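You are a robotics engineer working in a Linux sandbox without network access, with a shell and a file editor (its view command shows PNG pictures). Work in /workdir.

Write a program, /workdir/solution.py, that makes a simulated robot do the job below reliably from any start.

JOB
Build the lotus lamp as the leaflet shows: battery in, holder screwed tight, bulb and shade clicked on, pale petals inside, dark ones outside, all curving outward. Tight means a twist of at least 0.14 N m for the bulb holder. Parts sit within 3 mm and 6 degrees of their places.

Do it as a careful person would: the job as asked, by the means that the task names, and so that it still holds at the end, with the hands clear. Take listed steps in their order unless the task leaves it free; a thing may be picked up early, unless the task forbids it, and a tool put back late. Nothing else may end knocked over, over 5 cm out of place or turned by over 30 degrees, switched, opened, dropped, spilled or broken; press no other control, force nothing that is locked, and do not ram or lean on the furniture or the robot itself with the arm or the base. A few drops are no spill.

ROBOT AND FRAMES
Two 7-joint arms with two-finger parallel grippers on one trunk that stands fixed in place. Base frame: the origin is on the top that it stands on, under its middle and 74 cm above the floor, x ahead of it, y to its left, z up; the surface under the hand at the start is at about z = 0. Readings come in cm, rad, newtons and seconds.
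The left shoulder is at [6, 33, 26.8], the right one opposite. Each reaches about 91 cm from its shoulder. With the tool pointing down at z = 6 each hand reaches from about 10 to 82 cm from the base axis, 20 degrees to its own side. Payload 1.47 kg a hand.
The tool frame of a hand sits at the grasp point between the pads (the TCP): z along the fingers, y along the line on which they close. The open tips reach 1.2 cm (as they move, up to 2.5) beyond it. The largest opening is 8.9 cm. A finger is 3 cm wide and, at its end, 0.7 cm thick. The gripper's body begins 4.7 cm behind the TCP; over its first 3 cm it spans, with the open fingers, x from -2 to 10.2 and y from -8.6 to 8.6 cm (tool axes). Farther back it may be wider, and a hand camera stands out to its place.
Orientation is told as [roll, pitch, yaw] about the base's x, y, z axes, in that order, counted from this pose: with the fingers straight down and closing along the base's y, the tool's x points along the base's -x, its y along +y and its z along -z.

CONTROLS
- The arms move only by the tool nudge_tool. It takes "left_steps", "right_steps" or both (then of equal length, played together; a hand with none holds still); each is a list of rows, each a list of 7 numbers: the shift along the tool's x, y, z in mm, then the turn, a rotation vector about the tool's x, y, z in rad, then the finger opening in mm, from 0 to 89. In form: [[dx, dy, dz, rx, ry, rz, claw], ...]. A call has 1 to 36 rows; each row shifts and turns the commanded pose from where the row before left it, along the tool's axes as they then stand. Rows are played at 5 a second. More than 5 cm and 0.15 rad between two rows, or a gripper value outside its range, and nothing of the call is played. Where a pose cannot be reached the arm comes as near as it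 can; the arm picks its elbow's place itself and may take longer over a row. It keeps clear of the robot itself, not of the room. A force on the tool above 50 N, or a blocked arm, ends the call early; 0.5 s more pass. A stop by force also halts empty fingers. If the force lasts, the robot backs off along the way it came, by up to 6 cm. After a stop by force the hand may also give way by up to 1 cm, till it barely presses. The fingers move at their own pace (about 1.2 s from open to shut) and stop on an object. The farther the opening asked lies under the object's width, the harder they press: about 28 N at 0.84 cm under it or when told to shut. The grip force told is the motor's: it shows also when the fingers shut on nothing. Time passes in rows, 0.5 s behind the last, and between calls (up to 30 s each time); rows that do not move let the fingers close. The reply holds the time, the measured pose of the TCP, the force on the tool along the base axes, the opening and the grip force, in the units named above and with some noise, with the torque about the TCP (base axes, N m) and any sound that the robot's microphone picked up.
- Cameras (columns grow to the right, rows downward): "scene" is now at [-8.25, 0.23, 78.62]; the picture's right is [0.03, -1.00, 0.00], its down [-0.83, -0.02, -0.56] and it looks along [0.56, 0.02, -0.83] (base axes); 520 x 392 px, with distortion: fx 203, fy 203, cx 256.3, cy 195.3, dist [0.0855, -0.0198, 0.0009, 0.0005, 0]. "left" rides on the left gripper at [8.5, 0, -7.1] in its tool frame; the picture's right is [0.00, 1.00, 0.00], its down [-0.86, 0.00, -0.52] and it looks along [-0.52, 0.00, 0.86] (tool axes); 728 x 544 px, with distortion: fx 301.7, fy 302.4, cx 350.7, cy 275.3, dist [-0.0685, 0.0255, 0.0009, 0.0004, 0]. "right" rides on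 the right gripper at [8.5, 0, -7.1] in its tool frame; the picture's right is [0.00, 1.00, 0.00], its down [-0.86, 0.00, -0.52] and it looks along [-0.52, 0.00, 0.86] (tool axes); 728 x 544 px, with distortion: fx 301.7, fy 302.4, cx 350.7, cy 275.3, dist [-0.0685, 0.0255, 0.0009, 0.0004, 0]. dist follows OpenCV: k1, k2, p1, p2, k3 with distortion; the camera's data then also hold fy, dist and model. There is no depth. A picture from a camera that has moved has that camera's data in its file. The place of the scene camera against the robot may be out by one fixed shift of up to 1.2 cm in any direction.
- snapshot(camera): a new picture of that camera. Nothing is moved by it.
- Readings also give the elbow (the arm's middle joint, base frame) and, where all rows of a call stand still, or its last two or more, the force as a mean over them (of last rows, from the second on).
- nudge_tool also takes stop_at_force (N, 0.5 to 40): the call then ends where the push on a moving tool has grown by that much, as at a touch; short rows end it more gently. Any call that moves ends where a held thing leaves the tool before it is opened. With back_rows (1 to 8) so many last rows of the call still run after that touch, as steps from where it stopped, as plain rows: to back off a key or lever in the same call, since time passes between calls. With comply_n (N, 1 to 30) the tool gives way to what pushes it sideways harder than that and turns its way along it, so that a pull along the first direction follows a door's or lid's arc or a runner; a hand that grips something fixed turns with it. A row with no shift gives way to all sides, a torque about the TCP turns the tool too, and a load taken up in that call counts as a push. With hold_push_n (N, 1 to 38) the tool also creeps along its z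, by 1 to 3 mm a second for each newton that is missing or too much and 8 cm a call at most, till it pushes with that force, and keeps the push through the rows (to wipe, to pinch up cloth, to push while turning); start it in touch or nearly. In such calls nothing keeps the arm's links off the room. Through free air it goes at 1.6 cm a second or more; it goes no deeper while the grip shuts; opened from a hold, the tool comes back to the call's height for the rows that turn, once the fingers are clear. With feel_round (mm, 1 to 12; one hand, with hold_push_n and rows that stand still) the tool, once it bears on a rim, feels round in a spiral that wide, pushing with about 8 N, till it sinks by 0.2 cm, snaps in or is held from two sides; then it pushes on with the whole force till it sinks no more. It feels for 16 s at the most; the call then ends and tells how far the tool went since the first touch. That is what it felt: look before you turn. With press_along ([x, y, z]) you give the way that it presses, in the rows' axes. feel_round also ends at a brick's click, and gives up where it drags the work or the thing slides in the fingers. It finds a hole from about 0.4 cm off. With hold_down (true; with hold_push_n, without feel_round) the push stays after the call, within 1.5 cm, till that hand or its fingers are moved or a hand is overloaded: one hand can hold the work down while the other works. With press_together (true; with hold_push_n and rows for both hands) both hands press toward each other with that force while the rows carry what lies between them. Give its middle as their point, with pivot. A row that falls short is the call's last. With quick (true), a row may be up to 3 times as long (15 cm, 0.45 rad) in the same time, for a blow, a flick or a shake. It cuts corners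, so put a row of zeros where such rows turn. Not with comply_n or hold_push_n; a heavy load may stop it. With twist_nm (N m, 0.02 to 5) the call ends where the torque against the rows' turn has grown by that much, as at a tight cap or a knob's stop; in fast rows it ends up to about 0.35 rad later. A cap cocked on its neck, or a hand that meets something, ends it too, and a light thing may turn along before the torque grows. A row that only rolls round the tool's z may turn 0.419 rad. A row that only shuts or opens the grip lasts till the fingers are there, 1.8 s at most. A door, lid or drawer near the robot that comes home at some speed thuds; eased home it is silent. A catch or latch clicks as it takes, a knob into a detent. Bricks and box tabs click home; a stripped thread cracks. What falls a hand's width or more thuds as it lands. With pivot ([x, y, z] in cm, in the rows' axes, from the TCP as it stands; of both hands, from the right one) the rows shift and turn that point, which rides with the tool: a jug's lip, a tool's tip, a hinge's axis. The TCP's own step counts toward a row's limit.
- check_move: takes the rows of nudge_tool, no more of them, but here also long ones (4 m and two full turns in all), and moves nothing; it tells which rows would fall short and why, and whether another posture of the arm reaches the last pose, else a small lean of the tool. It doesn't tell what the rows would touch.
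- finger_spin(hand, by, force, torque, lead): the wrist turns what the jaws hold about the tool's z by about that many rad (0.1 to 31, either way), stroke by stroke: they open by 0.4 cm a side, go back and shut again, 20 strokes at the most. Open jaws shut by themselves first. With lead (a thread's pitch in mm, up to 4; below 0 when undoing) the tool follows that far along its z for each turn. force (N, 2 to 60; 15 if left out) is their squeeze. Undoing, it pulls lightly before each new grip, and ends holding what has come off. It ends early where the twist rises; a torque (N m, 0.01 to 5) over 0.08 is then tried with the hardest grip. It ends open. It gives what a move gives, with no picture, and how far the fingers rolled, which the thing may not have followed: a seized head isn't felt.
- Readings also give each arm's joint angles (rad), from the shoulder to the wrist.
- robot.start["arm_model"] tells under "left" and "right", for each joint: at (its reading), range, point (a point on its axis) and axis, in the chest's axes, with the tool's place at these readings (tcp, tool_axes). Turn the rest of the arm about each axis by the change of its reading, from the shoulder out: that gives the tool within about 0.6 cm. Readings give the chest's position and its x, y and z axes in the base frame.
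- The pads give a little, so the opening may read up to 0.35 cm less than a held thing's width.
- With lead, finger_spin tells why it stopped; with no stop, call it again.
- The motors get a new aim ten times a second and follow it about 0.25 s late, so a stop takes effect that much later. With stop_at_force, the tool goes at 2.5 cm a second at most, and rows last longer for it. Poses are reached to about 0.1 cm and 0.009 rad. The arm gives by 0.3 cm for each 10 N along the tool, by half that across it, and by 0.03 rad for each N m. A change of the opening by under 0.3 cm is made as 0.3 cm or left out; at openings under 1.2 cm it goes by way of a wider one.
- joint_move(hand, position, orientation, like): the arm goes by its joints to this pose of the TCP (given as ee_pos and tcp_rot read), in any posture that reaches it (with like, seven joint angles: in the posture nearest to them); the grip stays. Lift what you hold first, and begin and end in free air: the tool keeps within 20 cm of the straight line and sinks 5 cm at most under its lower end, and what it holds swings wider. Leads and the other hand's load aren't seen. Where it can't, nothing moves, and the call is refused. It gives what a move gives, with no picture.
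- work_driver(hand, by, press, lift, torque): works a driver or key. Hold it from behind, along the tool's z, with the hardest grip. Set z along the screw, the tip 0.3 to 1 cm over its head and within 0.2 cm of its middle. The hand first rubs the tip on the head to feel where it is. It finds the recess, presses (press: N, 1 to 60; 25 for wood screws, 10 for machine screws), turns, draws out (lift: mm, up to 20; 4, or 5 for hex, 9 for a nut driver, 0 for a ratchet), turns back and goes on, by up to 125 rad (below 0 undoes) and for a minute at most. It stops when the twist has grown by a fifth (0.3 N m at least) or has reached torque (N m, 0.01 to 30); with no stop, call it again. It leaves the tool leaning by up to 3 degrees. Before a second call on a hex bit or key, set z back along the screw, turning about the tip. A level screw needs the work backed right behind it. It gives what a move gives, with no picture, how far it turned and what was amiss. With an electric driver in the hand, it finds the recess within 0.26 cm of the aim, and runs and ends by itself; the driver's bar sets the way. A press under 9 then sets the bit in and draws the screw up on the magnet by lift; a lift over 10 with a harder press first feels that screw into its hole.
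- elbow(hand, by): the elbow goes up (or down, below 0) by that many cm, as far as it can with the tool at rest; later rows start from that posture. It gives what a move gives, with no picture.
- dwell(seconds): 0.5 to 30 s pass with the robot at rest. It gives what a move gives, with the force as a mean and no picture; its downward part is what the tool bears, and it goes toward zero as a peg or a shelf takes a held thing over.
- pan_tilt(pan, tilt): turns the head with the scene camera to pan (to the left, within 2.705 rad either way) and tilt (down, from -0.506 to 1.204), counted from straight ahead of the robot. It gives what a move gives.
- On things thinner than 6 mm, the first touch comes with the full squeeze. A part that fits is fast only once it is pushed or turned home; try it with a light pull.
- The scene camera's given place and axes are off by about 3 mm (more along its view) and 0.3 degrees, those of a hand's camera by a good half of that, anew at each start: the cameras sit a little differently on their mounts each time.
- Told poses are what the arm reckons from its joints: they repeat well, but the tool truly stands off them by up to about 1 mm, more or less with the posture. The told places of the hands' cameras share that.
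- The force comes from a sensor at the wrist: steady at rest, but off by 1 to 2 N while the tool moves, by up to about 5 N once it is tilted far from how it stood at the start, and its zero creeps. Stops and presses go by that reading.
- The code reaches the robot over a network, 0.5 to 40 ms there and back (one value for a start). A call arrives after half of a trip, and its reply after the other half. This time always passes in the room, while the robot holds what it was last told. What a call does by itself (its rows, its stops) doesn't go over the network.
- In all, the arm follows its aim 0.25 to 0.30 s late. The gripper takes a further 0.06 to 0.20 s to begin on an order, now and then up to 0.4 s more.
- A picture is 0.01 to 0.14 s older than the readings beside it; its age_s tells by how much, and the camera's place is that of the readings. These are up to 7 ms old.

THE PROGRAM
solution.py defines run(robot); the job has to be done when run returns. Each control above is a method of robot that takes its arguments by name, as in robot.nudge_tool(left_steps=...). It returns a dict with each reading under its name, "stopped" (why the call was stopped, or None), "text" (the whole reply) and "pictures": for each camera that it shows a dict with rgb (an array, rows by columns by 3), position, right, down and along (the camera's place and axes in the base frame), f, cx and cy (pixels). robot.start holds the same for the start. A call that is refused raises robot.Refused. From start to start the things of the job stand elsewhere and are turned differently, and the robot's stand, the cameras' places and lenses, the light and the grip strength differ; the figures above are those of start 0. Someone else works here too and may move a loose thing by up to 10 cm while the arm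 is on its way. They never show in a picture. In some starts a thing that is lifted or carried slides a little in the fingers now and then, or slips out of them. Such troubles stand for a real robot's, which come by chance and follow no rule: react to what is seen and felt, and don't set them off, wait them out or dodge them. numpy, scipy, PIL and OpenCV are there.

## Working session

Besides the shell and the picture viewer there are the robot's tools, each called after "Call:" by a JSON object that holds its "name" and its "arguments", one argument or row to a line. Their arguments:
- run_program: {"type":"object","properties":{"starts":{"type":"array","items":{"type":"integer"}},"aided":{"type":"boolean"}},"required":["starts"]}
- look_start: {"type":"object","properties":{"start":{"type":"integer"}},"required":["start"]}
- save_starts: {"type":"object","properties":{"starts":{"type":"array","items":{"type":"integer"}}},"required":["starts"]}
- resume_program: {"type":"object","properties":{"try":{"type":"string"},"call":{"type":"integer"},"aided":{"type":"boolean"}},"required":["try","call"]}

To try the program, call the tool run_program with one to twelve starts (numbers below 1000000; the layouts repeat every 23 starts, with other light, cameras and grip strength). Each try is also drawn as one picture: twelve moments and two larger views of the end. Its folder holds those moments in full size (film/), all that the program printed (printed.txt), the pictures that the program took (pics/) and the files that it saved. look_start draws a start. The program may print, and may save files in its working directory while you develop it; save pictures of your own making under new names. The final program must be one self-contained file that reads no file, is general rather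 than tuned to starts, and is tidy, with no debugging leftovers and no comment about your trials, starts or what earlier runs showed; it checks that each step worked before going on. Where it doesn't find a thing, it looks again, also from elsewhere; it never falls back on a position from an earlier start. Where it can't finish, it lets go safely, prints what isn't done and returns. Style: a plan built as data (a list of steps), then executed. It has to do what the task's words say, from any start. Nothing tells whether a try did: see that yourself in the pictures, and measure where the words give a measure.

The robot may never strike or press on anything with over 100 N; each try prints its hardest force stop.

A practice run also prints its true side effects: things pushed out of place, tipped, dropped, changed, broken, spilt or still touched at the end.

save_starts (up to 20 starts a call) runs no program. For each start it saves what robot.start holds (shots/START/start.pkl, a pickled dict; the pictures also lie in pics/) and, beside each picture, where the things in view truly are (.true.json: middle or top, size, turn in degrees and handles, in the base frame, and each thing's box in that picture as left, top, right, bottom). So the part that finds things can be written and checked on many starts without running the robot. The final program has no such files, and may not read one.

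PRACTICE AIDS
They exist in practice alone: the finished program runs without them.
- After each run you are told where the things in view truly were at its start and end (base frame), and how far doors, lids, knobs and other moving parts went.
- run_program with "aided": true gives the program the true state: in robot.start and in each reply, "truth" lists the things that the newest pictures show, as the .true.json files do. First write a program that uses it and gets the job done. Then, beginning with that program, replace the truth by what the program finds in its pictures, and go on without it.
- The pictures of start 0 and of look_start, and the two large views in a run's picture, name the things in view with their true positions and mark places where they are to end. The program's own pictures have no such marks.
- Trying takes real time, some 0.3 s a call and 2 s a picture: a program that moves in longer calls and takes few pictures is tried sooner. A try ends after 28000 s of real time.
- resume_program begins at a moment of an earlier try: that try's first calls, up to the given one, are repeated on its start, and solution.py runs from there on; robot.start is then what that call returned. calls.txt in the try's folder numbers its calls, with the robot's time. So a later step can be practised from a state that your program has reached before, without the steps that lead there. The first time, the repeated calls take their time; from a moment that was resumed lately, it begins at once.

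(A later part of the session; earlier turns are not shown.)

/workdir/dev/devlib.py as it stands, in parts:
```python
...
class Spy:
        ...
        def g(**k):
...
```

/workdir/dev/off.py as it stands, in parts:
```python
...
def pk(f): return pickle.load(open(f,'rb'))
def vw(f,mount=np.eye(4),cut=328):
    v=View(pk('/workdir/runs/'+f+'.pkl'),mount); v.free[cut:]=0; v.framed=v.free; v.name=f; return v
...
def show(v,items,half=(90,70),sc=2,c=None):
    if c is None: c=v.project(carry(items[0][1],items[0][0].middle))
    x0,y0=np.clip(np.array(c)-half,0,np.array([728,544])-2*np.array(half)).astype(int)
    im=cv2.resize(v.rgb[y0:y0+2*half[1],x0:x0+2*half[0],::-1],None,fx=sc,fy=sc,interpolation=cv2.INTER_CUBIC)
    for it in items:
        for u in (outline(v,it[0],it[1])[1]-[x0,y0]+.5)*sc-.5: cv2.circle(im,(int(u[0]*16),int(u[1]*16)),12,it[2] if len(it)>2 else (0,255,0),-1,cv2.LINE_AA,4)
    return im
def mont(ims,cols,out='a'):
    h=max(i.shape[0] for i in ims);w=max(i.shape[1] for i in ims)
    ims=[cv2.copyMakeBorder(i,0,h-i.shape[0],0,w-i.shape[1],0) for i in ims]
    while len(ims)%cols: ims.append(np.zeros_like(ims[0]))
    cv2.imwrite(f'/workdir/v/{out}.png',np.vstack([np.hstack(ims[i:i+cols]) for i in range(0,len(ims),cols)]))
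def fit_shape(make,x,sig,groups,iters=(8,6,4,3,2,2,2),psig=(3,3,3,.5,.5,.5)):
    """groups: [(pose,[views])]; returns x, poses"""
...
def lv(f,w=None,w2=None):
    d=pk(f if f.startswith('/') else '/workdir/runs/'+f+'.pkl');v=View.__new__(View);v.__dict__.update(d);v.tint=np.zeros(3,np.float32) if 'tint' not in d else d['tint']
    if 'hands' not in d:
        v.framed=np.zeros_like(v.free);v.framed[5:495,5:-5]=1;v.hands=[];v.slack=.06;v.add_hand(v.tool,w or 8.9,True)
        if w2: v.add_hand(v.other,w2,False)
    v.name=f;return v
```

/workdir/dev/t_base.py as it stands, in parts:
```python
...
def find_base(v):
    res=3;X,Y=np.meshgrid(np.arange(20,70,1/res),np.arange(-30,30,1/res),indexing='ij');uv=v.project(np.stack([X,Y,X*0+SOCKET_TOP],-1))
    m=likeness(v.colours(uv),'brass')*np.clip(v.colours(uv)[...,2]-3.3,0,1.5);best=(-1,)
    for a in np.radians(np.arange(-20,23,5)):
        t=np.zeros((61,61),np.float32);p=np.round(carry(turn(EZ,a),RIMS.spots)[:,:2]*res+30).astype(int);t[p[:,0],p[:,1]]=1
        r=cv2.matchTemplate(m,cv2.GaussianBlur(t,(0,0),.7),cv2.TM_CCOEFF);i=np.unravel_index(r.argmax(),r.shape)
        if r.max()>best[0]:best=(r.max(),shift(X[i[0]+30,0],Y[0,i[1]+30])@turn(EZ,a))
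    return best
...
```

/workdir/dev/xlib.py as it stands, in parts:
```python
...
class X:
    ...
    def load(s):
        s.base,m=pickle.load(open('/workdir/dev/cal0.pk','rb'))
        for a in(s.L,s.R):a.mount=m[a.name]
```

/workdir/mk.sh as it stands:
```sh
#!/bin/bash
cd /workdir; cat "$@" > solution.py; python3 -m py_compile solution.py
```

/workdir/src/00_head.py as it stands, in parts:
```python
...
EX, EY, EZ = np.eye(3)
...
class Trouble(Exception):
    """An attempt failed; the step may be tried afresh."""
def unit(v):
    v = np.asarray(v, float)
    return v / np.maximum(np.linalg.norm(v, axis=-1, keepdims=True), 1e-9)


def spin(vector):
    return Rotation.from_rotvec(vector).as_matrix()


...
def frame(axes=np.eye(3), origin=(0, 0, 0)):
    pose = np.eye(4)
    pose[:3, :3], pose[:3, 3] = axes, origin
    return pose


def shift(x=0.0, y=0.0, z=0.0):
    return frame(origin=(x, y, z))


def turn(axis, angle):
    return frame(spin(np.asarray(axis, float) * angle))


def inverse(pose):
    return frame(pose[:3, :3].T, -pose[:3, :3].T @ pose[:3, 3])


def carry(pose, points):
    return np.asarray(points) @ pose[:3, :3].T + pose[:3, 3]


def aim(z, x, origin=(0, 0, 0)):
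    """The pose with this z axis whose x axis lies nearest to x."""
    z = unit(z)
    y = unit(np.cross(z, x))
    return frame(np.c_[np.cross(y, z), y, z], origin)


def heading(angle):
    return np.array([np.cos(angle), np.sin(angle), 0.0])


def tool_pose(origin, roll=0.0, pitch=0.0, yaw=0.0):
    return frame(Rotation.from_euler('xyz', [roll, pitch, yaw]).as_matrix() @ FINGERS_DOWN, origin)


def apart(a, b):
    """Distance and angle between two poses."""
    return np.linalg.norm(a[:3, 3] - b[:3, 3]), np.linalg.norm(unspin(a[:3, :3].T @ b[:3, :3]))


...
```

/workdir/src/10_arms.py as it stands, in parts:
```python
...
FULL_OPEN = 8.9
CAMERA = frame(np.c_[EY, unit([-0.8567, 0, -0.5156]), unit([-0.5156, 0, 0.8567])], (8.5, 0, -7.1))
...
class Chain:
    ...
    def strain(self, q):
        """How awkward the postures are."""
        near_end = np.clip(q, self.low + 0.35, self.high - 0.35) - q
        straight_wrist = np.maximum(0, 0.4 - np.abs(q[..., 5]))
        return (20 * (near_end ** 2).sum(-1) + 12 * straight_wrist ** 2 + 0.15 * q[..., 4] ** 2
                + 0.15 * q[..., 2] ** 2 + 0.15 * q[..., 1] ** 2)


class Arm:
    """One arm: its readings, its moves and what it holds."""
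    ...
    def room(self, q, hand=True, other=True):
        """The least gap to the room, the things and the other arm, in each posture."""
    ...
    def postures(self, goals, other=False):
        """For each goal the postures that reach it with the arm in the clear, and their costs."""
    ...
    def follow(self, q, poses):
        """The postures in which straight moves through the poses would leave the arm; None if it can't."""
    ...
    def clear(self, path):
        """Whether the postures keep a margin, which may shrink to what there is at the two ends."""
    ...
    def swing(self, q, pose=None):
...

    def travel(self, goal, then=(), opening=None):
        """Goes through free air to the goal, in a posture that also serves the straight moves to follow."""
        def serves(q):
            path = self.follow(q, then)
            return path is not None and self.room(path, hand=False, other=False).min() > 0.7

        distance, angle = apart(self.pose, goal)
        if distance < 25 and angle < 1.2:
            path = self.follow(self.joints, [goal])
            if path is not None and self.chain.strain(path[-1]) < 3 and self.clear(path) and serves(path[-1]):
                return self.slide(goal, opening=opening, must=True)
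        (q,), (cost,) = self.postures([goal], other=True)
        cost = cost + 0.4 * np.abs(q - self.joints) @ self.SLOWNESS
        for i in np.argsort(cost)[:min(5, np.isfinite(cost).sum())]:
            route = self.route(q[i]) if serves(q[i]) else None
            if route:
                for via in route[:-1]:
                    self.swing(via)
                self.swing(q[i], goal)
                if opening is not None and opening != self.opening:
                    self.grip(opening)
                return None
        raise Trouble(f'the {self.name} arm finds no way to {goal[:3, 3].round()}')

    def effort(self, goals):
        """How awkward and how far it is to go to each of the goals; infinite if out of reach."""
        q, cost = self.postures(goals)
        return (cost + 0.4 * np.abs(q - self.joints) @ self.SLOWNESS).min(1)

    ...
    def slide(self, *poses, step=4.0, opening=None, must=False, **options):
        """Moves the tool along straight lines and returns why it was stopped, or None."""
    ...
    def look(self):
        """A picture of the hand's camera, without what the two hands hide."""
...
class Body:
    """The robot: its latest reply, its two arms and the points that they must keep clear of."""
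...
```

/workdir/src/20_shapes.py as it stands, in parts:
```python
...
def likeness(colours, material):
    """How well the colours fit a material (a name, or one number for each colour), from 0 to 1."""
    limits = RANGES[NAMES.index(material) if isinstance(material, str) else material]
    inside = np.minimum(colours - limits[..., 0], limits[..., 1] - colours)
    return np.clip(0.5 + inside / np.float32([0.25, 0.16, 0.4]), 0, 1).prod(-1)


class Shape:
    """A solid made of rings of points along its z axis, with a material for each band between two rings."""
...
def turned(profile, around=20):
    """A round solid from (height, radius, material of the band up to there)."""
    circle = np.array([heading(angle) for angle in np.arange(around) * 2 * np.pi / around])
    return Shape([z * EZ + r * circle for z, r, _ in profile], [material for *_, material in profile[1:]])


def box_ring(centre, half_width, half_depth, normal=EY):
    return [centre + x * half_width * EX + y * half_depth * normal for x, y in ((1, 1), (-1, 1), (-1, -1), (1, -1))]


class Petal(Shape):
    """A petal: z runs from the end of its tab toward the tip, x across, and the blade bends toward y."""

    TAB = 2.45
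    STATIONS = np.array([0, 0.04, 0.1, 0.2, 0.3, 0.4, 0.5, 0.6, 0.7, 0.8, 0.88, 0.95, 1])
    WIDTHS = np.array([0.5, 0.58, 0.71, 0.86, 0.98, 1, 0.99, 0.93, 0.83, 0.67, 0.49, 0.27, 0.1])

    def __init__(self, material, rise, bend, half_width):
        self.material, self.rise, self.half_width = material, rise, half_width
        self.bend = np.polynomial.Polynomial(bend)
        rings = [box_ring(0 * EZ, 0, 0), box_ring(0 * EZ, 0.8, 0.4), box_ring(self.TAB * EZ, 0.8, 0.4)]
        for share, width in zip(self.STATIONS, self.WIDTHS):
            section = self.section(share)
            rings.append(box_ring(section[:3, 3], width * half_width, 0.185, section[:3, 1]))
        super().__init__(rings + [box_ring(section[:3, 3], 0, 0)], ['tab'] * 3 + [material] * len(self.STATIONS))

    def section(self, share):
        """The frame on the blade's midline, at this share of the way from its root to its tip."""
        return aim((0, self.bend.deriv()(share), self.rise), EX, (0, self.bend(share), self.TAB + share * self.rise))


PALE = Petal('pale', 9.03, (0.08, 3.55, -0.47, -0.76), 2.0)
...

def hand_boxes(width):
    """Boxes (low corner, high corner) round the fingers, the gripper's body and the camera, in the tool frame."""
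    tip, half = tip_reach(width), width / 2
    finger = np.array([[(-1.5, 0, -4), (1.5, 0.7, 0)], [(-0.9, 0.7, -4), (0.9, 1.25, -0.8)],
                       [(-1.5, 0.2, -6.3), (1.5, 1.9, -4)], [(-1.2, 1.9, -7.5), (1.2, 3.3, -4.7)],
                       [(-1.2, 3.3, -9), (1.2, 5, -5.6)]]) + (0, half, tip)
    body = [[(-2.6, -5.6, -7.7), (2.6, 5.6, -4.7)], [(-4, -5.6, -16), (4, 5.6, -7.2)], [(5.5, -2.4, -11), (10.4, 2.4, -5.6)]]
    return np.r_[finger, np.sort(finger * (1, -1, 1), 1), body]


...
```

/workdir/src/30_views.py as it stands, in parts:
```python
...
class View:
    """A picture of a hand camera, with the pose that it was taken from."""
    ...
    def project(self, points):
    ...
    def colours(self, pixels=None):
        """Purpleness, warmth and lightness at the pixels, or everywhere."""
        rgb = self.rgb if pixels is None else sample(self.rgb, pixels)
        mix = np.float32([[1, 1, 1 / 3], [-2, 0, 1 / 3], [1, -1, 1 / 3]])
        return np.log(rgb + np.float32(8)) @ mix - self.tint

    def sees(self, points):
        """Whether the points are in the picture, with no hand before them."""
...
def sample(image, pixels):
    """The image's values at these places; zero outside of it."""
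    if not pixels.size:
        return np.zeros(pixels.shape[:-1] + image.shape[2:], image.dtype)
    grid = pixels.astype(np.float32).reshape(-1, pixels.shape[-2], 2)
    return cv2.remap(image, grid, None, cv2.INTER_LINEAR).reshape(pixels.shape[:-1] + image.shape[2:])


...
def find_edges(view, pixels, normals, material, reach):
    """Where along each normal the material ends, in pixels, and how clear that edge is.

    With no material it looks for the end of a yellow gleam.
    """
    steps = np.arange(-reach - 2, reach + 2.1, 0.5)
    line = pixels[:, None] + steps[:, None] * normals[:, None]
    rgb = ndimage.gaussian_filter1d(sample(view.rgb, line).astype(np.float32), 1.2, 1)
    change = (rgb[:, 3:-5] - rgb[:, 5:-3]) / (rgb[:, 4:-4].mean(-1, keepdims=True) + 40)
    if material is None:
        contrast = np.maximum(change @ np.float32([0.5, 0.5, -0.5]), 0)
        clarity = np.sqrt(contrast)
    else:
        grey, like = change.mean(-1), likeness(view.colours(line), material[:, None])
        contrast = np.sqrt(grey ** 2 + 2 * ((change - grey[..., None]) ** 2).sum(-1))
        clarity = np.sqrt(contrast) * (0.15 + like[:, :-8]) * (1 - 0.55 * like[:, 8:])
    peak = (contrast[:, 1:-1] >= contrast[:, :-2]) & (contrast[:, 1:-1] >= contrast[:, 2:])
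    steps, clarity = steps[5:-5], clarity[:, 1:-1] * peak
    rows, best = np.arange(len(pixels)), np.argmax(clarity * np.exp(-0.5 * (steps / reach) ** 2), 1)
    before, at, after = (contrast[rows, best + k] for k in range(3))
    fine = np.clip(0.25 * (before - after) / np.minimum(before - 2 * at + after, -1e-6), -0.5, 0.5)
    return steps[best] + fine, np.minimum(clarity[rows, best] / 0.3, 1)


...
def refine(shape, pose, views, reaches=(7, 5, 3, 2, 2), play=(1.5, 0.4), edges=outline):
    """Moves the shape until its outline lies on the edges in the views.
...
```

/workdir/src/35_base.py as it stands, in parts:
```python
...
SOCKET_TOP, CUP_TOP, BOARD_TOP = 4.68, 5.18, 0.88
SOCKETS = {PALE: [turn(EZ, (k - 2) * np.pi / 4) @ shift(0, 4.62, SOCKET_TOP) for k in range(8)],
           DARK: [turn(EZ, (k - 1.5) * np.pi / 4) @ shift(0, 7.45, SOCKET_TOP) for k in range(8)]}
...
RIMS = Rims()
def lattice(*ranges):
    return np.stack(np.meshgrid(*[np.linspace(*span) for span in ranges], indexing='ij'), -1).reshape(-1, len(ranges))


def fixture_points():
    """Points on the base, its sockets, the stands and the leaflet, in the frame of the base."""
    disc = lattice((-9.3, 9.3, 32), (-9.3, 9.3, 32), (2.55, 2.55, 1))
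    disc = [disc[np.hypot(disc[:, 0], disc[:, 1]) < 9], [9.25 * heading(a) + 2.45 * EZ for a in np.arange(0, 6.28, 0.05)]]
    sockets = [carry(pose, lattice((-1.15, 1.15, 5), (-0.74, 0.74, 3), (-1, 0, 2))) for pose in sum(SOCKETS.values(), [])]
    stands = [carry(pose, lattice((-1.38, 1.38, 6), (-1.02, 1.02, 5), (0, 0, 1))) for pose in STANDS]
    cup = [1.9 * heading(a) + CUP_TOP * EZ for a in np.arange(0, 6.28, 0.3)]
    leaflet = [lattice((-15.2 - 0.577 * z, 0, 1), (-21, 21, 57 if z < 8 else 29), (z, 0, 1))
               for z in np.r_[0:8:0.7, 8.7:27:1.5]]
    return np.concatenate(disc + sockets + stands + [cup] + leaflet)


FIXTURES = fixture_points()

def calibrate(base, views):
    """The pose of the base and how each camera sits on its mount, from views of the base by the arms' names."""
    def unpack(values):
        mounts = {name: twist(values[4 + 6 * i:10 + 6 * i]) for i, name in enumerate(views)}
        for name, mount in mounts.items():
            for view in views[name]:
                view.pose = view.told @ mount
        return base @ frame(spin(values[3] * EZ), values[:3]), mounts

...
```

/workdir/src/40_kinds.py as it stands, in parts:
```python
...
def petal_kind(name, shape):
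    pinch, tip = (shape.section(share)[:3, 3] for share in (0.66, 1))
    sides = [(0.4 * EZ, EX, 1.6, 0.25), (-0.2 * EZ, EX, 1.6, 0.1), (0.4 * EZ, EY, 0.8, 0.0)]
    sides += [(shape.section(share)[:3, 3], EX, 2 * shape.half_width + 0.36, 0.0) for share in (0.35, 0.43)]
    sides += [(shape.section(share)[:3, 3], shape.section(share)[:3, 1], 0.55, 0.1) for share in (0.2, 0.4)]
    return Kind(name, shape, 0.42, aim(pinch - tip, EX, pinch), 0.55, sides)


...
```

View /workdir/v/a.png

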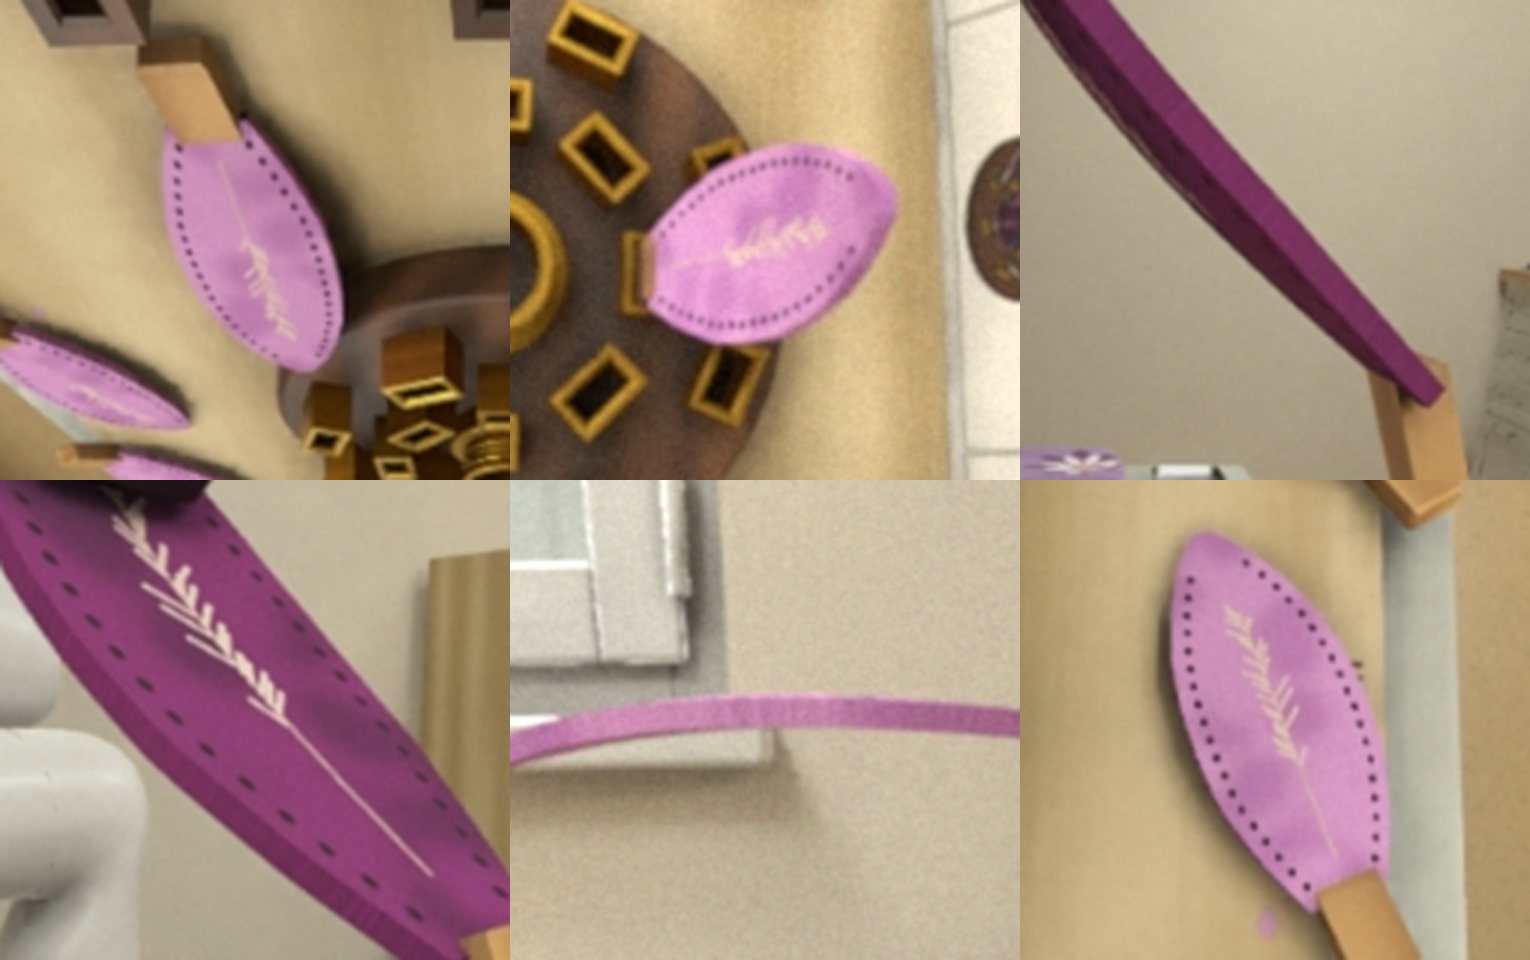

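```bash
cd /workdir && python3 - <<'EOF'
s=open('src/30_views.py').read()
old=s[s.index("    steps = np.arange(-reach - 2, reach + 2.1, 0.5)"):s.index("    peak = (contrast")]
new='''    steps = np.arange(-reach - 3, reach + 3.1, 0.5)
    line = pixels[:, None] + steps[:, None] * normals[:, None]
    rgb = ndimage.gaussian_filter1d(sample(view.rgb, line).astype(np.float32), 1.2 if material is None else 2, 1)
    change = (rgb[:, 4:-6] - rgb[:, 6:-4]) / (rgb[:, 5:-5].mean(-1, keepdims=True) + 40)
    if material is None:
        contrast = np.maximum(change @ np.float32([0.5, 0.5, -0.5]), 0)
        clarity = np.sqrt(contrast)
    else:
        grey, like = change.mean(-1), likeness(view.colours(line), material[:, None])
        contrast = np.sqrt(0.5 * grey ** 2 + 4 * ((change - grey[..., None]) ** 2).sum(-1))
        clarity = np.sqrt(contrast) * (0.15 + like[:, :-10]) * (1 - 0.6 * like[:, 10:])
'''
s=s.replace(old,new).replace("steps[5:-5], clarity[:, 1:-1]","steps[6:-6], clarity[:, 1:-1]")
open('src/30_views.py','w').write(s)
EOF
cat > dev/m_petal3.py <<'EOF'
from off import *
U=np.array([0,.04,.1,.2,.3,.4,.5,.6,.7,.8,.88,.95,1.0])
def mk(s,mat):
    tw,tt,tl,y0,H,a1,a2,a3,t=s[:9];w=s[9:]
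    y=y0+a1*U+a2*U**2+a3*U**3;z=tl+H*U;dy=(a1+2*a2*U+3*a3*U**2)/H
    rings=[box_ring(0*EZ,0,0),box_ring(0*EZ,tw/2,tt/2),box_ring(tl*EZ,tw/2,tt/2)]+[box_ring(np.array([0,a,b]),c,t/2,unit([0,1,-d])) for a,b,c,d in zip(y,z,w,dy)]+[box_ring(np.array([0,y[-1],z[-1]]),0,0)]
    return Shape(rings,['tab']*3+[mat]*13)
old=np.load('petal0.npz');r='018_start0/'
base=pk('cal0.pk')[0];base[2,3]=0
sig=np.r_[.05,.05,.1,.1,1,3,3,3,.1,np.full(13,.3)]
sp=np.r_[1.6,.8,2.45,.08,9.03,3.55,-.47,-.76,.37,Petal.WIDTHS*2.15]
L=lambda *n:[lv(r+f) for f in n]
G=[(base@SOCKETS[PALE][4]@shift(z=-1.75),L('p0in_l0','p0in_l1')),(np.load(f'../runs/{r}p0_P0.npy'),L('p0_g0','p0_t0')),(np.load(f'../runs/{r}p0_P1.npy'),L('p0_g1','p0_t1')),
 (aim((-.28,-.91,-.3),(.96,-.28,0),(63.31,-13.49,2.57)),L('p0_l0','p0_l1','p0_hover')),(aim((-.42,.87,-.26),(-.9,-.42,0),(63.17,-9.85,2.1)),L('p1_l0','p1_l1'))]
G=[(T if T[2,1]>-.5 or i<3 else T@turn(EZ,np.pi),v) for i,(T,v) in enumerate(G)]
m=pk('cal0.pk')[1]
x=old['xp'];G.append((frame(spin(x[3:6]),x[:3]),[vw(f'008_start0/p{i}',m['left']) for i in (0,1,2,4,5,6)]))
S=mk(sp,'pale');G=[(refine(S,T,v,(10,7,5,3))[0],v) for T,v in G]
xp,Ps=fit_shape(lambda s:mk(s,'pale'),sp,sig,G,(5,4,3,2,2,2))
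S=mk(xp,'pale');print(S.points.max(0)-S.points.min(0),S.middle,[(P[:3,3],P[:3,2],refine(S,P,g[1],(2,))[1]) for P,g in zip(Ps,G)])
ims=[show(v,[(S,P)],(127,110),1.5) for P,g in zip(Ps,G) for v in g[1][:2]]
mont(ims,4)
EOF
cd dev && time python3 m_petal3.py
```

```text
[1.58, 0.82, 2.42, 0.07, 9.0, 3.67, 0.07, -1.24, 0.33, 1.16, 1.33, 1.61, 1.94, 2.18, 2.23, 2.21, 2.09, 1.85, 1.49, 1.1, 0.65, 0.21] med 0.21066555170770035
[ 4.46  3.14 11.42] [0.   1.16 5.71] [(array([39.63, -3.01,  2.9 ]), array([-0.04, -0.  ,  1.  ]), 0.7055561644034806), (array([ 44.11, -19.74,  15.05]), array([-0.03,  0.77,  0.63]), 0.7173787975024127), (array([ 44.1 , -19.73,  14.93]), array([-0.02,  0.77,  0.63]), 0.8430837724755226), (array([ 63.21, -13.51,   2.14]), array([-0.25, -0.92, -0.3 ]), 0.9183992145607257), (array([63.16, -9.83,  2.04]), array([-0.37,  0.88, -0.3 ]), 0.9234030408875641), (array([39.27, -7.91, 28.4 ]), array([ 0.95, -0.07, -0.31]), 0.47571223718478367)]
real	0m12.836s
user	0m18.737s
sys	0m0.108s
```

View /workdir/v/a.png

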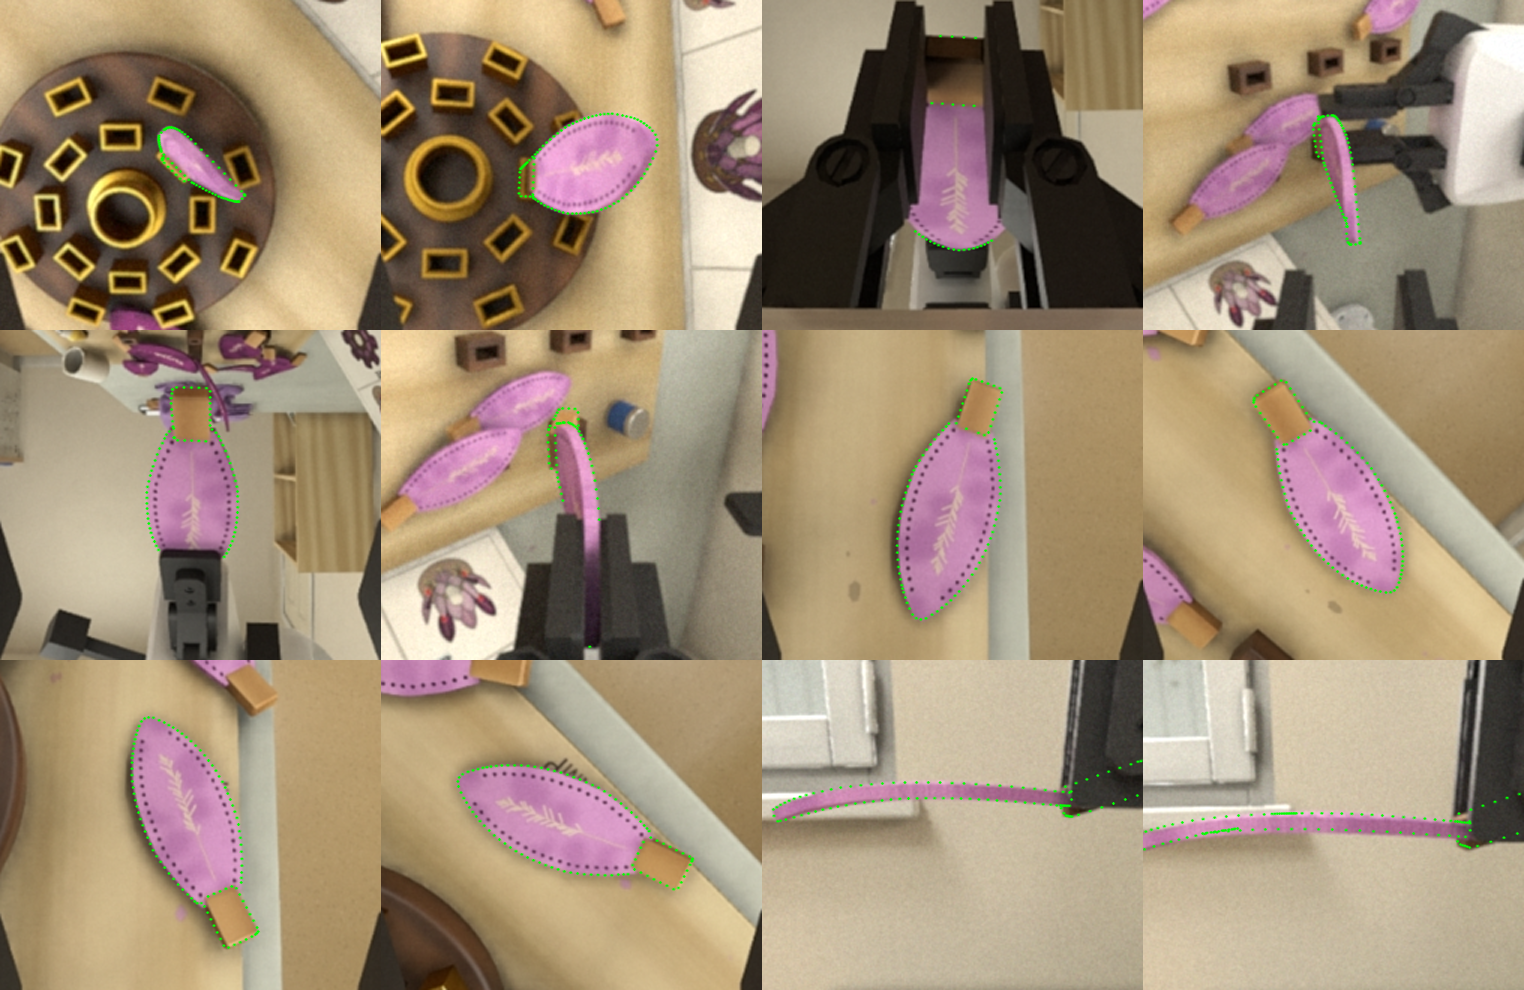

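```bash
cd /workdir && cat > dev/m_petal4.py <<'EOF'
exec(open('m_petal3.py').read().split("S=mk(sp")[0])
W=np.array([1.16, 1.33, 1.61, 1.94, 2.18, 2.23, 2.21, 2.09, 1.85, 1.49, 1.1, 0.65, 0.21])/2.23
def mk2(s,mat):
    y0,H,A,k,t,hw,w0=s;y=y0+A*np.sin(k*U)/np.sin(k);z=2.42+H*U;dy=A*k*np.cos(k*U)/np.sin(k)/H;w=W*hw+w0*np.clip(1-U/.3,0,1)
    rings=[box_ring(0*EZ,0,0),box_ring(0*EZ,.8,.4),box_ring(2.42*EZ,.8,.4)]+[box_ring(np.array([0,a,b]),c,t/2,unit([0,1,-d])) for a,b,c,d in zip(y,z,w,dy)]+[box_ring(np.array([0,y[-1],z[-1]]),0,0)]
    return Shape(rings,['tab']*3+[mat]*13)
sig=[.1,.3,.3,.5,.05,.2,.2]
sp=[.07,9,2.5,1.57,.34,2.22,0];S=mk2(sp,'pale');G=[(refine(S,T,v,(10,7,5,3))[0],v) for T,v in G]
xp,Ps=fit_shape(lambda s:mk2(s,'pale'),sp,sig,G,(3,2,2,2));S=mk2(xp,'pale');print(S.points.max(0)-S.points.min(0),S.middle)
x=old['xd'];sd=[.1,10.15,4.15,1.57,.34,2.7,0];S=mk2(sd,'dark')
G=[(frame(spin(x[3:6]),x[:3]),[vw(f'008_start0/d{i}',m['left']) for i in range(5)]),
 (shift(43.97,24.95,.9)@turn(EZ,np.pi/2),[vw(f'005_start0/stand{i}',m['left']) for i in range(3)])]
G=[(refine(S,T,v,(12,10,7,5,3))[0],v) for T,v in G]
xd,Ps=fit_shape(lambda s:mk2(s,'dark'),sd,sig,G,(5,4,3,2,2,2));S=mk2(xd,'dark');print(S.points.max(0)-S.points.min(0),S.middle,[(P[:3,3],P[:3,2],refine(S,P,g[1],(2,))[1]) for P,g in zip(Ps,G)])
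mont([show(v,[(S,P)],(190,150),1) for P,g in zip(Ps,G) for v in g[1]],4)
EOF
cd dev && time python3 m_petal4.py
```

```text
[0.08, 9.01, 2.46, 1.49, 0.36, 2.23, -0.01] med 0.19888733043694365
[ 4.46  3.13 11.44] [0.   1.16 5.72]
[0.09, 10.67, 4.27, 1.49, 0.35, 2.68, -0.06] med 0.19534804507658227
[ 5.35  4.93 13.09] [0.   2.07 6.55] [(array([49.  ,  5.22, 25.67]), array([-0.36, -0.02,  0.93]), 0.5512324098430981), (array([44.23, 24.95,  0.73]), array([-0.04,  0.  ,  1.  ]), 0.38474761137050745)]
real	0m7.913s
user	0m13.073s
sys	0m0.092s
```

View /workdir/v/a.png

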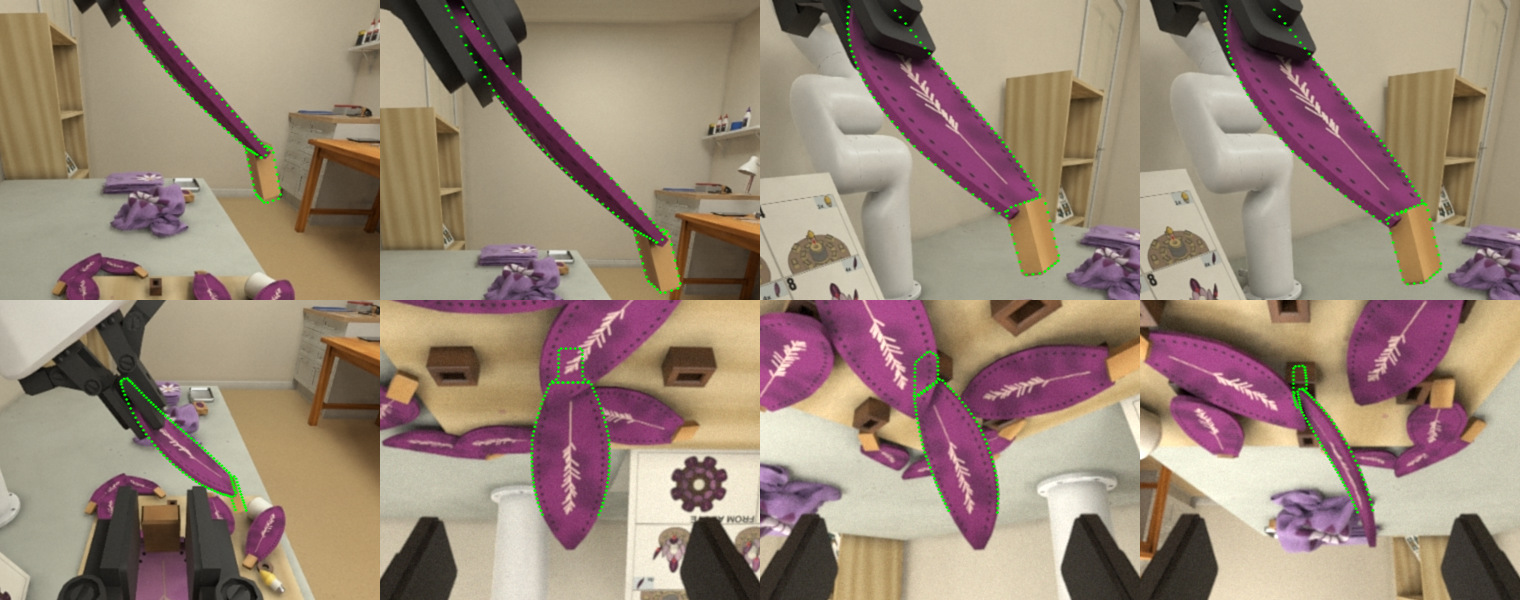

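```bash
cd /workdir
ls runs/018_start0/pics | head; df -h /workdir | tail -1; du -sh runs; free -m; nproc; ps aux --sort=-%mem | head -5 | cut -c1-150
python3 - <<'EOF'
import json
for s in range(23):
    t=json.load(open(f'/workdir/shots/{s}/pics/000_scene.true.json'))['things']
    b=t[0];print(s,b['name'][:7],b['centre'],b.get('tilt'),'| stand',[(x['name'][0],x['centre'][:2]) for x in t if x['centre'][2]>5.5],'| tilts',''.join('%d '%x.get('tilt',0) for x in t[1:]))
EOF
```

```text
000_left.json
000_left.png
000_right.json
000_right.png
000_scene.json
000_scene.png
005_right.json
005_right.png
007_right.json
007_right.png
/dev/vda        252G  2.1G   80G   3% /
522M	runs
               total        used        free      shared  buff/cache   available
Mem:            3984         212        3864          13          61        3771
Swap:              0           0           0
2
USER       PID %CPU %MEM    VSZ   RSS TTY      STAT START   TIME COMMAND
root         1  0.3  0.3  65000 13024 ?        S<Ll 07:49   0:25 /process_api --firecracker-init --addr 0.0.0.0:2024 --max-ws-buffer-size 32768 --bloc
agent      444  0.0  0.1   5948  4912 ?        Ss   07:50   0:00 bash /dev/fd/3
agent     3200  0.0  0.1   7112  4212 ?        R    09:54   0:00 ps aux --sort=-%mem
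0 battery [35.7, -37.6, 2.6] 0 | stand [('d', [41.9, 25.0])] | tilts 104 93 108 106 106 106 94 106 60 57 65 73 2 75 68 
1 battery [48.2, -42.4, 1.5] 90 | stand [('d', [50.1, 30.0])] | tilts 106 106 106 106 109 106 106 107 75 2 75 68 69 67 52 
2 battery [63.0, -26.2, 2.6] 0 | stand [('d', [33.7, 17.0])] | tilts 100 107 113 73 101 102 106 106 42 75 58 69 73 69 2 
3 battery [40.9, -12.5, 2.6] 0 | stand [] | tilts 76 112 104 106 104 95 111 92 114 69 66 59 69 69 66 
4 battery [37.4, -34.1, 2.6] 0 | stand [('d', [41.8, 38.0])] | tilts 101 107 106 108 102 106 106 96 58 58 68 69 76 2 69 
5 battery [58.8, -41.7, 2.6] 0 | stand [('d', [41.9, 25.0])] | tilts 106 94 106 106 106 103 103 106 75 56 74 69 2 81 76 
6 battery [53.7, -14.3, 2.6] 0 | stand [] | tilts 106 95 94 92 106 94 109 103 78 64 69 69 75 66 51 
7 battery [57.1, -27.5, 2.6] 0 | stand [('d', [50.1, 25.0]), ('d', [41.9, 17.0]), ('d', [33.7, 17.0])] | tilts 107 102 106 95 112 109 96 106 59 2 74 2 56 62 2 
8 battery [48.0, -21.4, 2.6] 0 | stand [] | tilts 95 107 106 111 108 106 106 97 67 55 75 54 56 69 75 
9 battery [38.2, -31.7, 2.6] 0 | stand [] | tilts 106 112 100 103 101 106 95 106 67 45 75 69 73 67 66 
10 battery [55.9, -22.4, 2.6] 0 | stand [] | tilts 107 91 95 110 107 111 106 106 75 62 55 66 55 69 69 
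11 battery [60.1, -3.5, 2.6] 0 | stand [] | tilts 77 106 88 94 110 106 93 97 66 69 46 75 69 69 59 
12 battery [40.7, -32.9, 2.6] 0 | stand [('d', [41.9, 30.0])] | tilts 77 95 111 106 107 112 89 107 63 67 75 77 2 78 66 
13 battery [58.1, 4.4, 2.6] 0 | stand [('d', [50.0, 30.0]), ('d', [33.6, 22.0])] | tilts 106 93 111 78 106 74 106 112 51 2 67 64 62 66 2 
14 battery [55.5, -16.7, 2.6] 0 | stand [('d', [50.1, 22.0]), ('d', [41.9, 38.0])] | tilts 106 102 106 103 90 105 106 105 2 60 77 59 67 2 69 
15 battery [60.3, 9.9, 2.6] 0 | stand [('d', [41.8, 30.0])] | tilts 103 99 96 111 110 94 97 102 74 72 108 66 2 75 73 
16 battery [61.9, -20.4, 2.6] 0 | stand [] | tilts 106 106 103 101 112 104 106 94 75 71 64 69 56 67 69 
17 battery [42.0, -11.0, 2.6] 0 | stand [] | tilts 101 106 106 106 106 100 106 76 66 69 66 75 77 59 66 
18 battery [57.6, 4.5, 2.6] 0 | stand [] | tilts 107 96 94 106 107 107 100 98 69 72 63 62 69 69 66 
19 battery [34.1, -47.2, 1.5] 90 | stand [] | tilts 95 93 107 94 91 96 102 102 69 66 62 64 53 68 72 
20 battery [33.3, -26.5, 2.6] 0 | stand [] | tilts 114 106 104 69 106 106 106 102 85 63 75 70 70 69 67 
21 battery [45.1, -11.4, 2.6] 0 | stand [] | tilts 111 113 106 106 106 99 106 106 66 69 70 75 66 79 63 
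22 battery [58.4, -4.6, 2.6] 0 | stand [] | tilts 106 95 106 106 106 106 101 90 82 70 69 79 75 69 65 
```

```bash
cd /workdir && python3 - <<'EOF'
s=open('src/20_shapes.py').read()
old=s[s.index("    TAB = 2.45"):s.index("def hand_boxes")]
new='''    TAB = 2.42
    STATIONS = (0, 0.1, 0.2, 0.3, 0.4, 0.5, 0.6, 0.7, 0.8, 0.88, 0.95, 1)
    WIDTHS = (0.51, 0.72, 0.87, 0.975, 1, 0.99, 0.935, 0.83, 0.67, 0.49, 0.29, 0.09)

    def __init__(self, material, rise, bend, half_width):
        self.material, self.rise, self.bend, self.half_width = material, rise, bend, half_width
        rings = [box_ring(0 * EZ, 0, 0), box_ring(0 * EZ, 0.8, 0.4), box_ring(self.TAB * EZ, 0.8, 0.4)]
        for share, width in zip(self.STATIONS, self.WIDTHS):
            section = self.section(share)
            rings.append(box_ring(section[:3, 3], width * half_width, 0.175, section[:3, 1]))
        super().__init__(rings + [box_ring(section[:3, 3], 0, 0)], ['tab'] * 3 + [material] * len(self.STATIONS))

    def section(self, share):
        """The frame on the blade's midline, at this share of the way from its root to its tip."""
        return aim((0, 1.49 * self.bend * np.cos(1.49 * share), self.rise), EX,
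                   (0, 0.08 + self.bend * np.sin(1.49 * share), self.TAB + share * self.rise))


PALE, DARK = Petal('pale', 9.0, 2.46, 2.22), Petal('dark', 10.2, 4.2, 2.7)
BATTERY = turned([(0, 0, None), (0, 1.52, 'steel'), (0.6, 1.52, 'steel'), (2.8, 1.52, 'blue'), (3.4, 1.52, 'steel'),
                  (3.4, 0, 'steel')])
HOLDER = turned([(0, 0, None), (0, 2.4, 'black'), (3.1, 2.4, 'black'), (3.1, 1.78, 'black'), (3.9, 1.78, 'brass'),
                 (3.9, 0.52, 'brass'), (3.9, 0, 'black')])
BULB = turned([(0, 0, None), (0, 0.4, 'steel'), (0.8, 0.4, 'steel'), (0.8, 0.81, 'white'), (1.95, 0.81, 'white'),
               (2.4, 0.98, 'flame'), (2.9, 0.99, 'flame'), (3.7, 0.65, 'flame'), (4.57, 0.18, 'flame'),
               (4.57, 0, 'flame')], 14)
SHADE = turned([(0, 0, None), (0, 2.26, 'white'), (5.82, 2.26, 'white'), (6.6, 1.35, 'white'), (6.6, 0, 'white')], 24)


'''
s=s.replace(old,new);open('src/20_shapes.py','w').write(s)
s=open('src/40_kinds.py').read()
s=s.replace("2 * shape.half_width + 0.36, 0.0)","2 * shape.half_width, 0.0)");open('src/40_kinds.py','w').write(s)

s=open('src/10_arms.py').read()
old=s[s.index("    def travel(self"):s.index("    def effort(self")]
new='''    def way(self, goal, then=()):
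        """Postures to swing through to the goal, none if the straight line will do; None if there is no way.

        The last posture also serves the straight moves that are to follow.
        """
        def serves(q):
            path = self.follow(q, then)
            return path is not None and self.room(path, hand=False, other=False).min() > 0.7

        distance, angle = apart(self.pose, goal)
        if distance < 25 and angle < 1.2:
            path = self.follow(self.joints, [goal])
            if path is not None and self.chain.strain(path[-1]) < 3 and self.clear(path) and serves(path[-1]):
                return []
        (q,), (cost,) = self.postures([goal], other=True)
        cost = cost + 0.4 * np.abs(q - self.joints) @ self.SLOWNESS
        routes = (self.route(q[i]) for i in np.argsort(cost)[:min(5, np.isfinite(cost).sum())] if serves(q[i]))
        return next(filter(None, routes), None)

    def travel(self, goal, then=(), opening=None):
        """Goes through free air to the goal."""
        route = self.way(goal, then)
        if route is None:
            raise Trouble(f'the {self.name} arm finds no way to {goal[:3, 3].round()}')
        for q in route:
            self.swing(q, goal if q is route[-1] else None)
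        if not route or opening not in (None, self.opening):
            self.slide(goal, opening=opening, must=True)

    def choose(self, goals, extra=0.0, tries=4):
        """The number of the handiest goal to which there is a way, or None."""
        cost = self.effort(goals) + extra
        return next((i for i in np.argsort(cost)[:tries] if np.isfinite(cost[i]) and self.way(goals[i]) is not None), None)

    def rest(self):
        """Gets out of the other arm's way."""
        if self.side * self.pose[1, 3] < 30 or self.pose[2, 3] < 24:
            goals = [tool_pose((40, 38 * self.side, 28), yaw=yaw) for yaw in np.arange(0.4, 6, 0.8)]
            self.travel(goals[self.choose(goals) or 0])

    def watch(self, eye, spot, azimuths=np.arange(0, 6.2, np.pi / 4)):
        """Takes a picture of the spot from the eye, clear above the fingers; None if the arm can't get there."""
        goals = [aim(np.subtract(spot, eye), heading(azimuth), eye) @ turn(EX, -0.2) @ inverse(CAMERA)
                 for azimuth in azimuths]
        best = self.choose(goals)
        if best is None:
            return None
        self.travel(goals[best], opening=None if self.held else FULL_OPEN)
        return self.look()

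'''
s=s.replace(old,new);open('src/10_arms.py','w').write(s)

s=open('src/35_base.py').read()
s=s.replace('''    cup = [1.9 * heading(a) + CUP_TOP * EZ for a in np.arange(0, 6.28, 0.3)]
''','''    cup = [radius * heading(a) + centre for a in np.arange(0, 6.28, 0.3)
           for radius, centre in ((1.9, CUP_TOP * EZ), (1.2, (14.4, 21.5, 1.8)))]
''')
s=s.replace('''def calibrate(base, views):''','''def find_base(views):
    """The pose of the lamp's base, found by the pattern of its sockets; None if the views don't show it."""
    ground = lattice((20, 72, 157), (-40, 40, 241), (SOCKET_TOP, 0, 1)).reshape(157, 241, 3)
    found = []
    for view in views:
        colours = view.colours(view.project(ground))
        gleam = likeness(colours, 'brass') * np.clip(colours[..., 2] - 3.3, 0, 1.5)
        matches = []
        for angle in np.radians(np.arange(-20, 23, 5)):
            pattern = np.zeros((61, 61), np.float32)
            pattern[tuple(np.round(3 * carry(turn(EZ, angle), RIMS.spots)[:, :2] + 30).astype(int).T)] = 1
            _, score, _, (column, row) = cv2.minMaxLoc(
                cv2.matchTemplate(gleam, cv2.GaussianBlur(pattern, (0, 0), 0.7), cv2.TM_CCOEFF))
            matches.append((score, shift(*ground[row + 30, column + 30, :2]) @ turn(EZ, angle)))
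        found.append(fit_base(max(matches, key=lambda match: match[0])[1], [view], 1.0))
    pose, support = max(found, key=lambda fit: fit[1])
    return pose if support > 0.3 else None


def fit_base(pose, views, play=0.3):
    return refine(RIMS, pose, views, (4, 3, 2, 1.5), (play, play, 0.001, 0.001, 0.001, play / 15), RIMS.edges)


def calibrate(base, views):''')
open('src/35_base.py','w').write(s)
EOF
cat > src/50_bench.py <<'EOF'
# ---------------------------------------------------------------------------- what is on the table

BOARD_COLOUR = np.float32([-0.13, 0.41, 5.0])


class Bench:
    """What is known of the table: the lamp's base, the loose parts and the parts that are fitted."""

    def __init__(self, body):
        self.body, self.arms = body, list(body.arms.values())
        self.base, self.loose, self.fitted, self.surveyed = None, [], [], False

    def arm_for(self, spot):
        return self.body.arms['left' if spot[1] > 0 else 'right']

    def floor(self, points):
        """The height of the board or the table under the points."""
        x, y, _ = carry(inverse(self.base), points).T
        return np.where((x > -17) & (x < 20.8) & (np.abs(y) < 44.3), BOARD_TOP, 0.0)

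    def solids(self, without=None):
        """Points on all that stands or lies on the table."""
        things = [thing.points for thing in self.loose + self.fitted if thing is not without]
        return np.concatenate([carry(self.base, FIXTURES)] + things)

    def update(self):
        """Tells the arms what to keep clear of."""
        blanket = lattice((28, 66, 20), (-48, 48, 49), (3.5, 0, 1))
        if not self.surveyed:
            blanket[np.abs(blanket[:, 1] - self.base[1, 3]) > 17, 2] = 13
        self.body.obstacles = cKDTree(np.r_[self.solids(), blanket])

    def locate(self):
        """Finds the lamp's base and, by looking at it, how each hand camera sits and how it renders colours."""
        pictures = self.body.robot.start['pictures']
        self.body.obstacles = cKDTree(np.r_[carry(shift(44), FIXTURES), lattice((28, 66, 20), (-48, 48, 49), (13, 0, 1))])
        self.base = find_base([View(pictures[arm.name]) for arm in self.arms])
        for y in (10, -10, 25, -25):
            if self.base is None:
                arm = self.arm_for((0, y))
                arm.other.rest()
                view = arm.watch((45, y, 36), (45, y, 0))
                self.base = view and find_base([view])
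        if self.base is None:
            raise Trouble("the lamp's base is not to be seen")
        self.update()
        views, top = {}, carry(self.base, SOCKET_TOP * EZ)
        for arm in self.arms:
            arm.other.rest()
            shots = [arm.watch(top + 20 * EZ - 5 * heading(angle), top, [angle + np.pi / 2])
                     for angle in arm.side * np.array([1.6, np.pi, -1.6])]
            views[arm.name] = [view for view in shots if view]
        self.base, mounts = calibrate(self.base, views)
        for arm in self.arms:
            arm.mount = mounts[arm.name]
            arm.tint = self.board_colour(views[arm.name]) - BOARD_COLOUR
            for view in views[arm.name]:
                view.tint = arm.tint
        return sum(views.values(), [])

    def board_colour(self, views):
        board = carry(self.base, lattice((-14, 18, 33), (-22, 22, 45), (BOARD_TOP, 0, 1)))
        board = board[np.linalg.norm(board - self.base[:3, 3], axis=1) > 12]
        colours = np.concatenate([view.colours(view.project(board))[view.sees(board)] for view in views])
        return np.median(colours[(colours[:, 0] < 0.1) & (colours[:, 1] > 0.15)], 0)

    def survey(self):
        """Pictures of the whole board and its surroundings, from above."""
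        views = []
        for arm in self.arms[::-1]:
            arm.other.rest()
            rows = ((-11, (10, 28, 44)), (2, (38, 19, 0)), (14, (9, 26, 42)))
            for x, y in [(x, y) for x, columns in rows for y in columns if y or arm.side < 0]:
                eye = carry(self.base, (x, arm.side * y, 30))
                views.append(arm.watch(eye, eye * (1, 0.96, 0), (-np.pi / 2, np.pi / 2)))
        return [view for view in views if view]


EOF
cat > dev/devlib.py <<'EOF'

# ======== development aids (not part of the final program)
import sys, time, pickle, warnings, traceback, resource
warnings.filterwarnings('ignore')
np.set_printoptions(precision=2, suppress=True, linewidth=170)
class Spy:
    """Logs every call to log.txt."""
    def __init__(s, robot):
        s.r = robot; s.start = robot.start; s.Refused = robot.Refused; s.n = 0; s.truth = None
        s.out = sys.stdout; sys.stdout = open('log.txt', 'w', buffering=1)
    def __getattr__(s, name):
        f = getattr(s.r, name)
        def g(**k):
            s.n += 1
            try: r = f(**k)
            except s.Refused as e:
                print(f'#{s.n} {name} REFUSED {e}'); raise
            s.truth = r.get('truth')
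            if name == 'snapshot': print(f'#{s.n} snap {k["camera"]} cpu{time.process_time():.0f}'); return r
            if 'clock' not in r: return r
            hs = [h for h in ('left', 'right') if h + '_steps' in k or k.get('hand') == h]
            opt = {a: b for a, b in k.items() if not a.endswith('_steps') and a not in ('hand', 'position', 'orientation', 'like')}
            extra = [l for l in r['text'].split('\n') if not l.startswith(('left_', 'right_', 'chest', 'head', 'clock', 'left joints', 'right joints', 'truth'))]
            print(f'#{s.n} t{r["clock"]} {name[:5]}', *[f'{h[0].upper()} {r[h+"_ee_pos"]} {r[h+"_tcp_rot"]} F{r[h+"_wrist_force"]} w{r[h+"_gripper_width"]} g{r[h+"_gripper_force"]}' + (f' q{np.round(r[h+"_joint angles"],1)}' if name=='joint_move' else '') for h in hs], opt or '', ' | '.join(extra)[:330])
            s.last = r
            return r
        return g
_look = Arm.look
def _saved_look(self):
    v = _look(self); r = self.body.robot
    meta = {k: x for k, x in v.__dict__.items() if k not in ('rgb', 'free', 'framed')}
    meta.update(n=r.n, cam=self.name, tool=self.pose, width=self.width, truth=r.truth, png=cv2.imencode('.png', v.free)[1])
    v.n = r.n
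    with open('views.pk', 'ab') as f: pickle.dump(meta, f)
    return v
Arm.look = _saved_look
EOF
cat > dev/x9.py <<'EOF'
def run(robot):
    robot=Spy(robot);body=Body(robot);b=Bench(body);vs=b.locate();print('RES base',b.base[:3,3],[ (a.mount[:3,3],a.tint) for a in b.arms]);vs+=b.survey()
    pickle.dump((b.base,{a.name:(a.mount,a.tint) for a in b.arms}),open('cal.pk','wb'));print('RES',len(vs),time.process_time(),resource.getrusage(0).ru_maxrss/1e3)
EOF
./mk.sh src/*.py dev/devlib.py dev/x9.py
```

```text
(no output)
```

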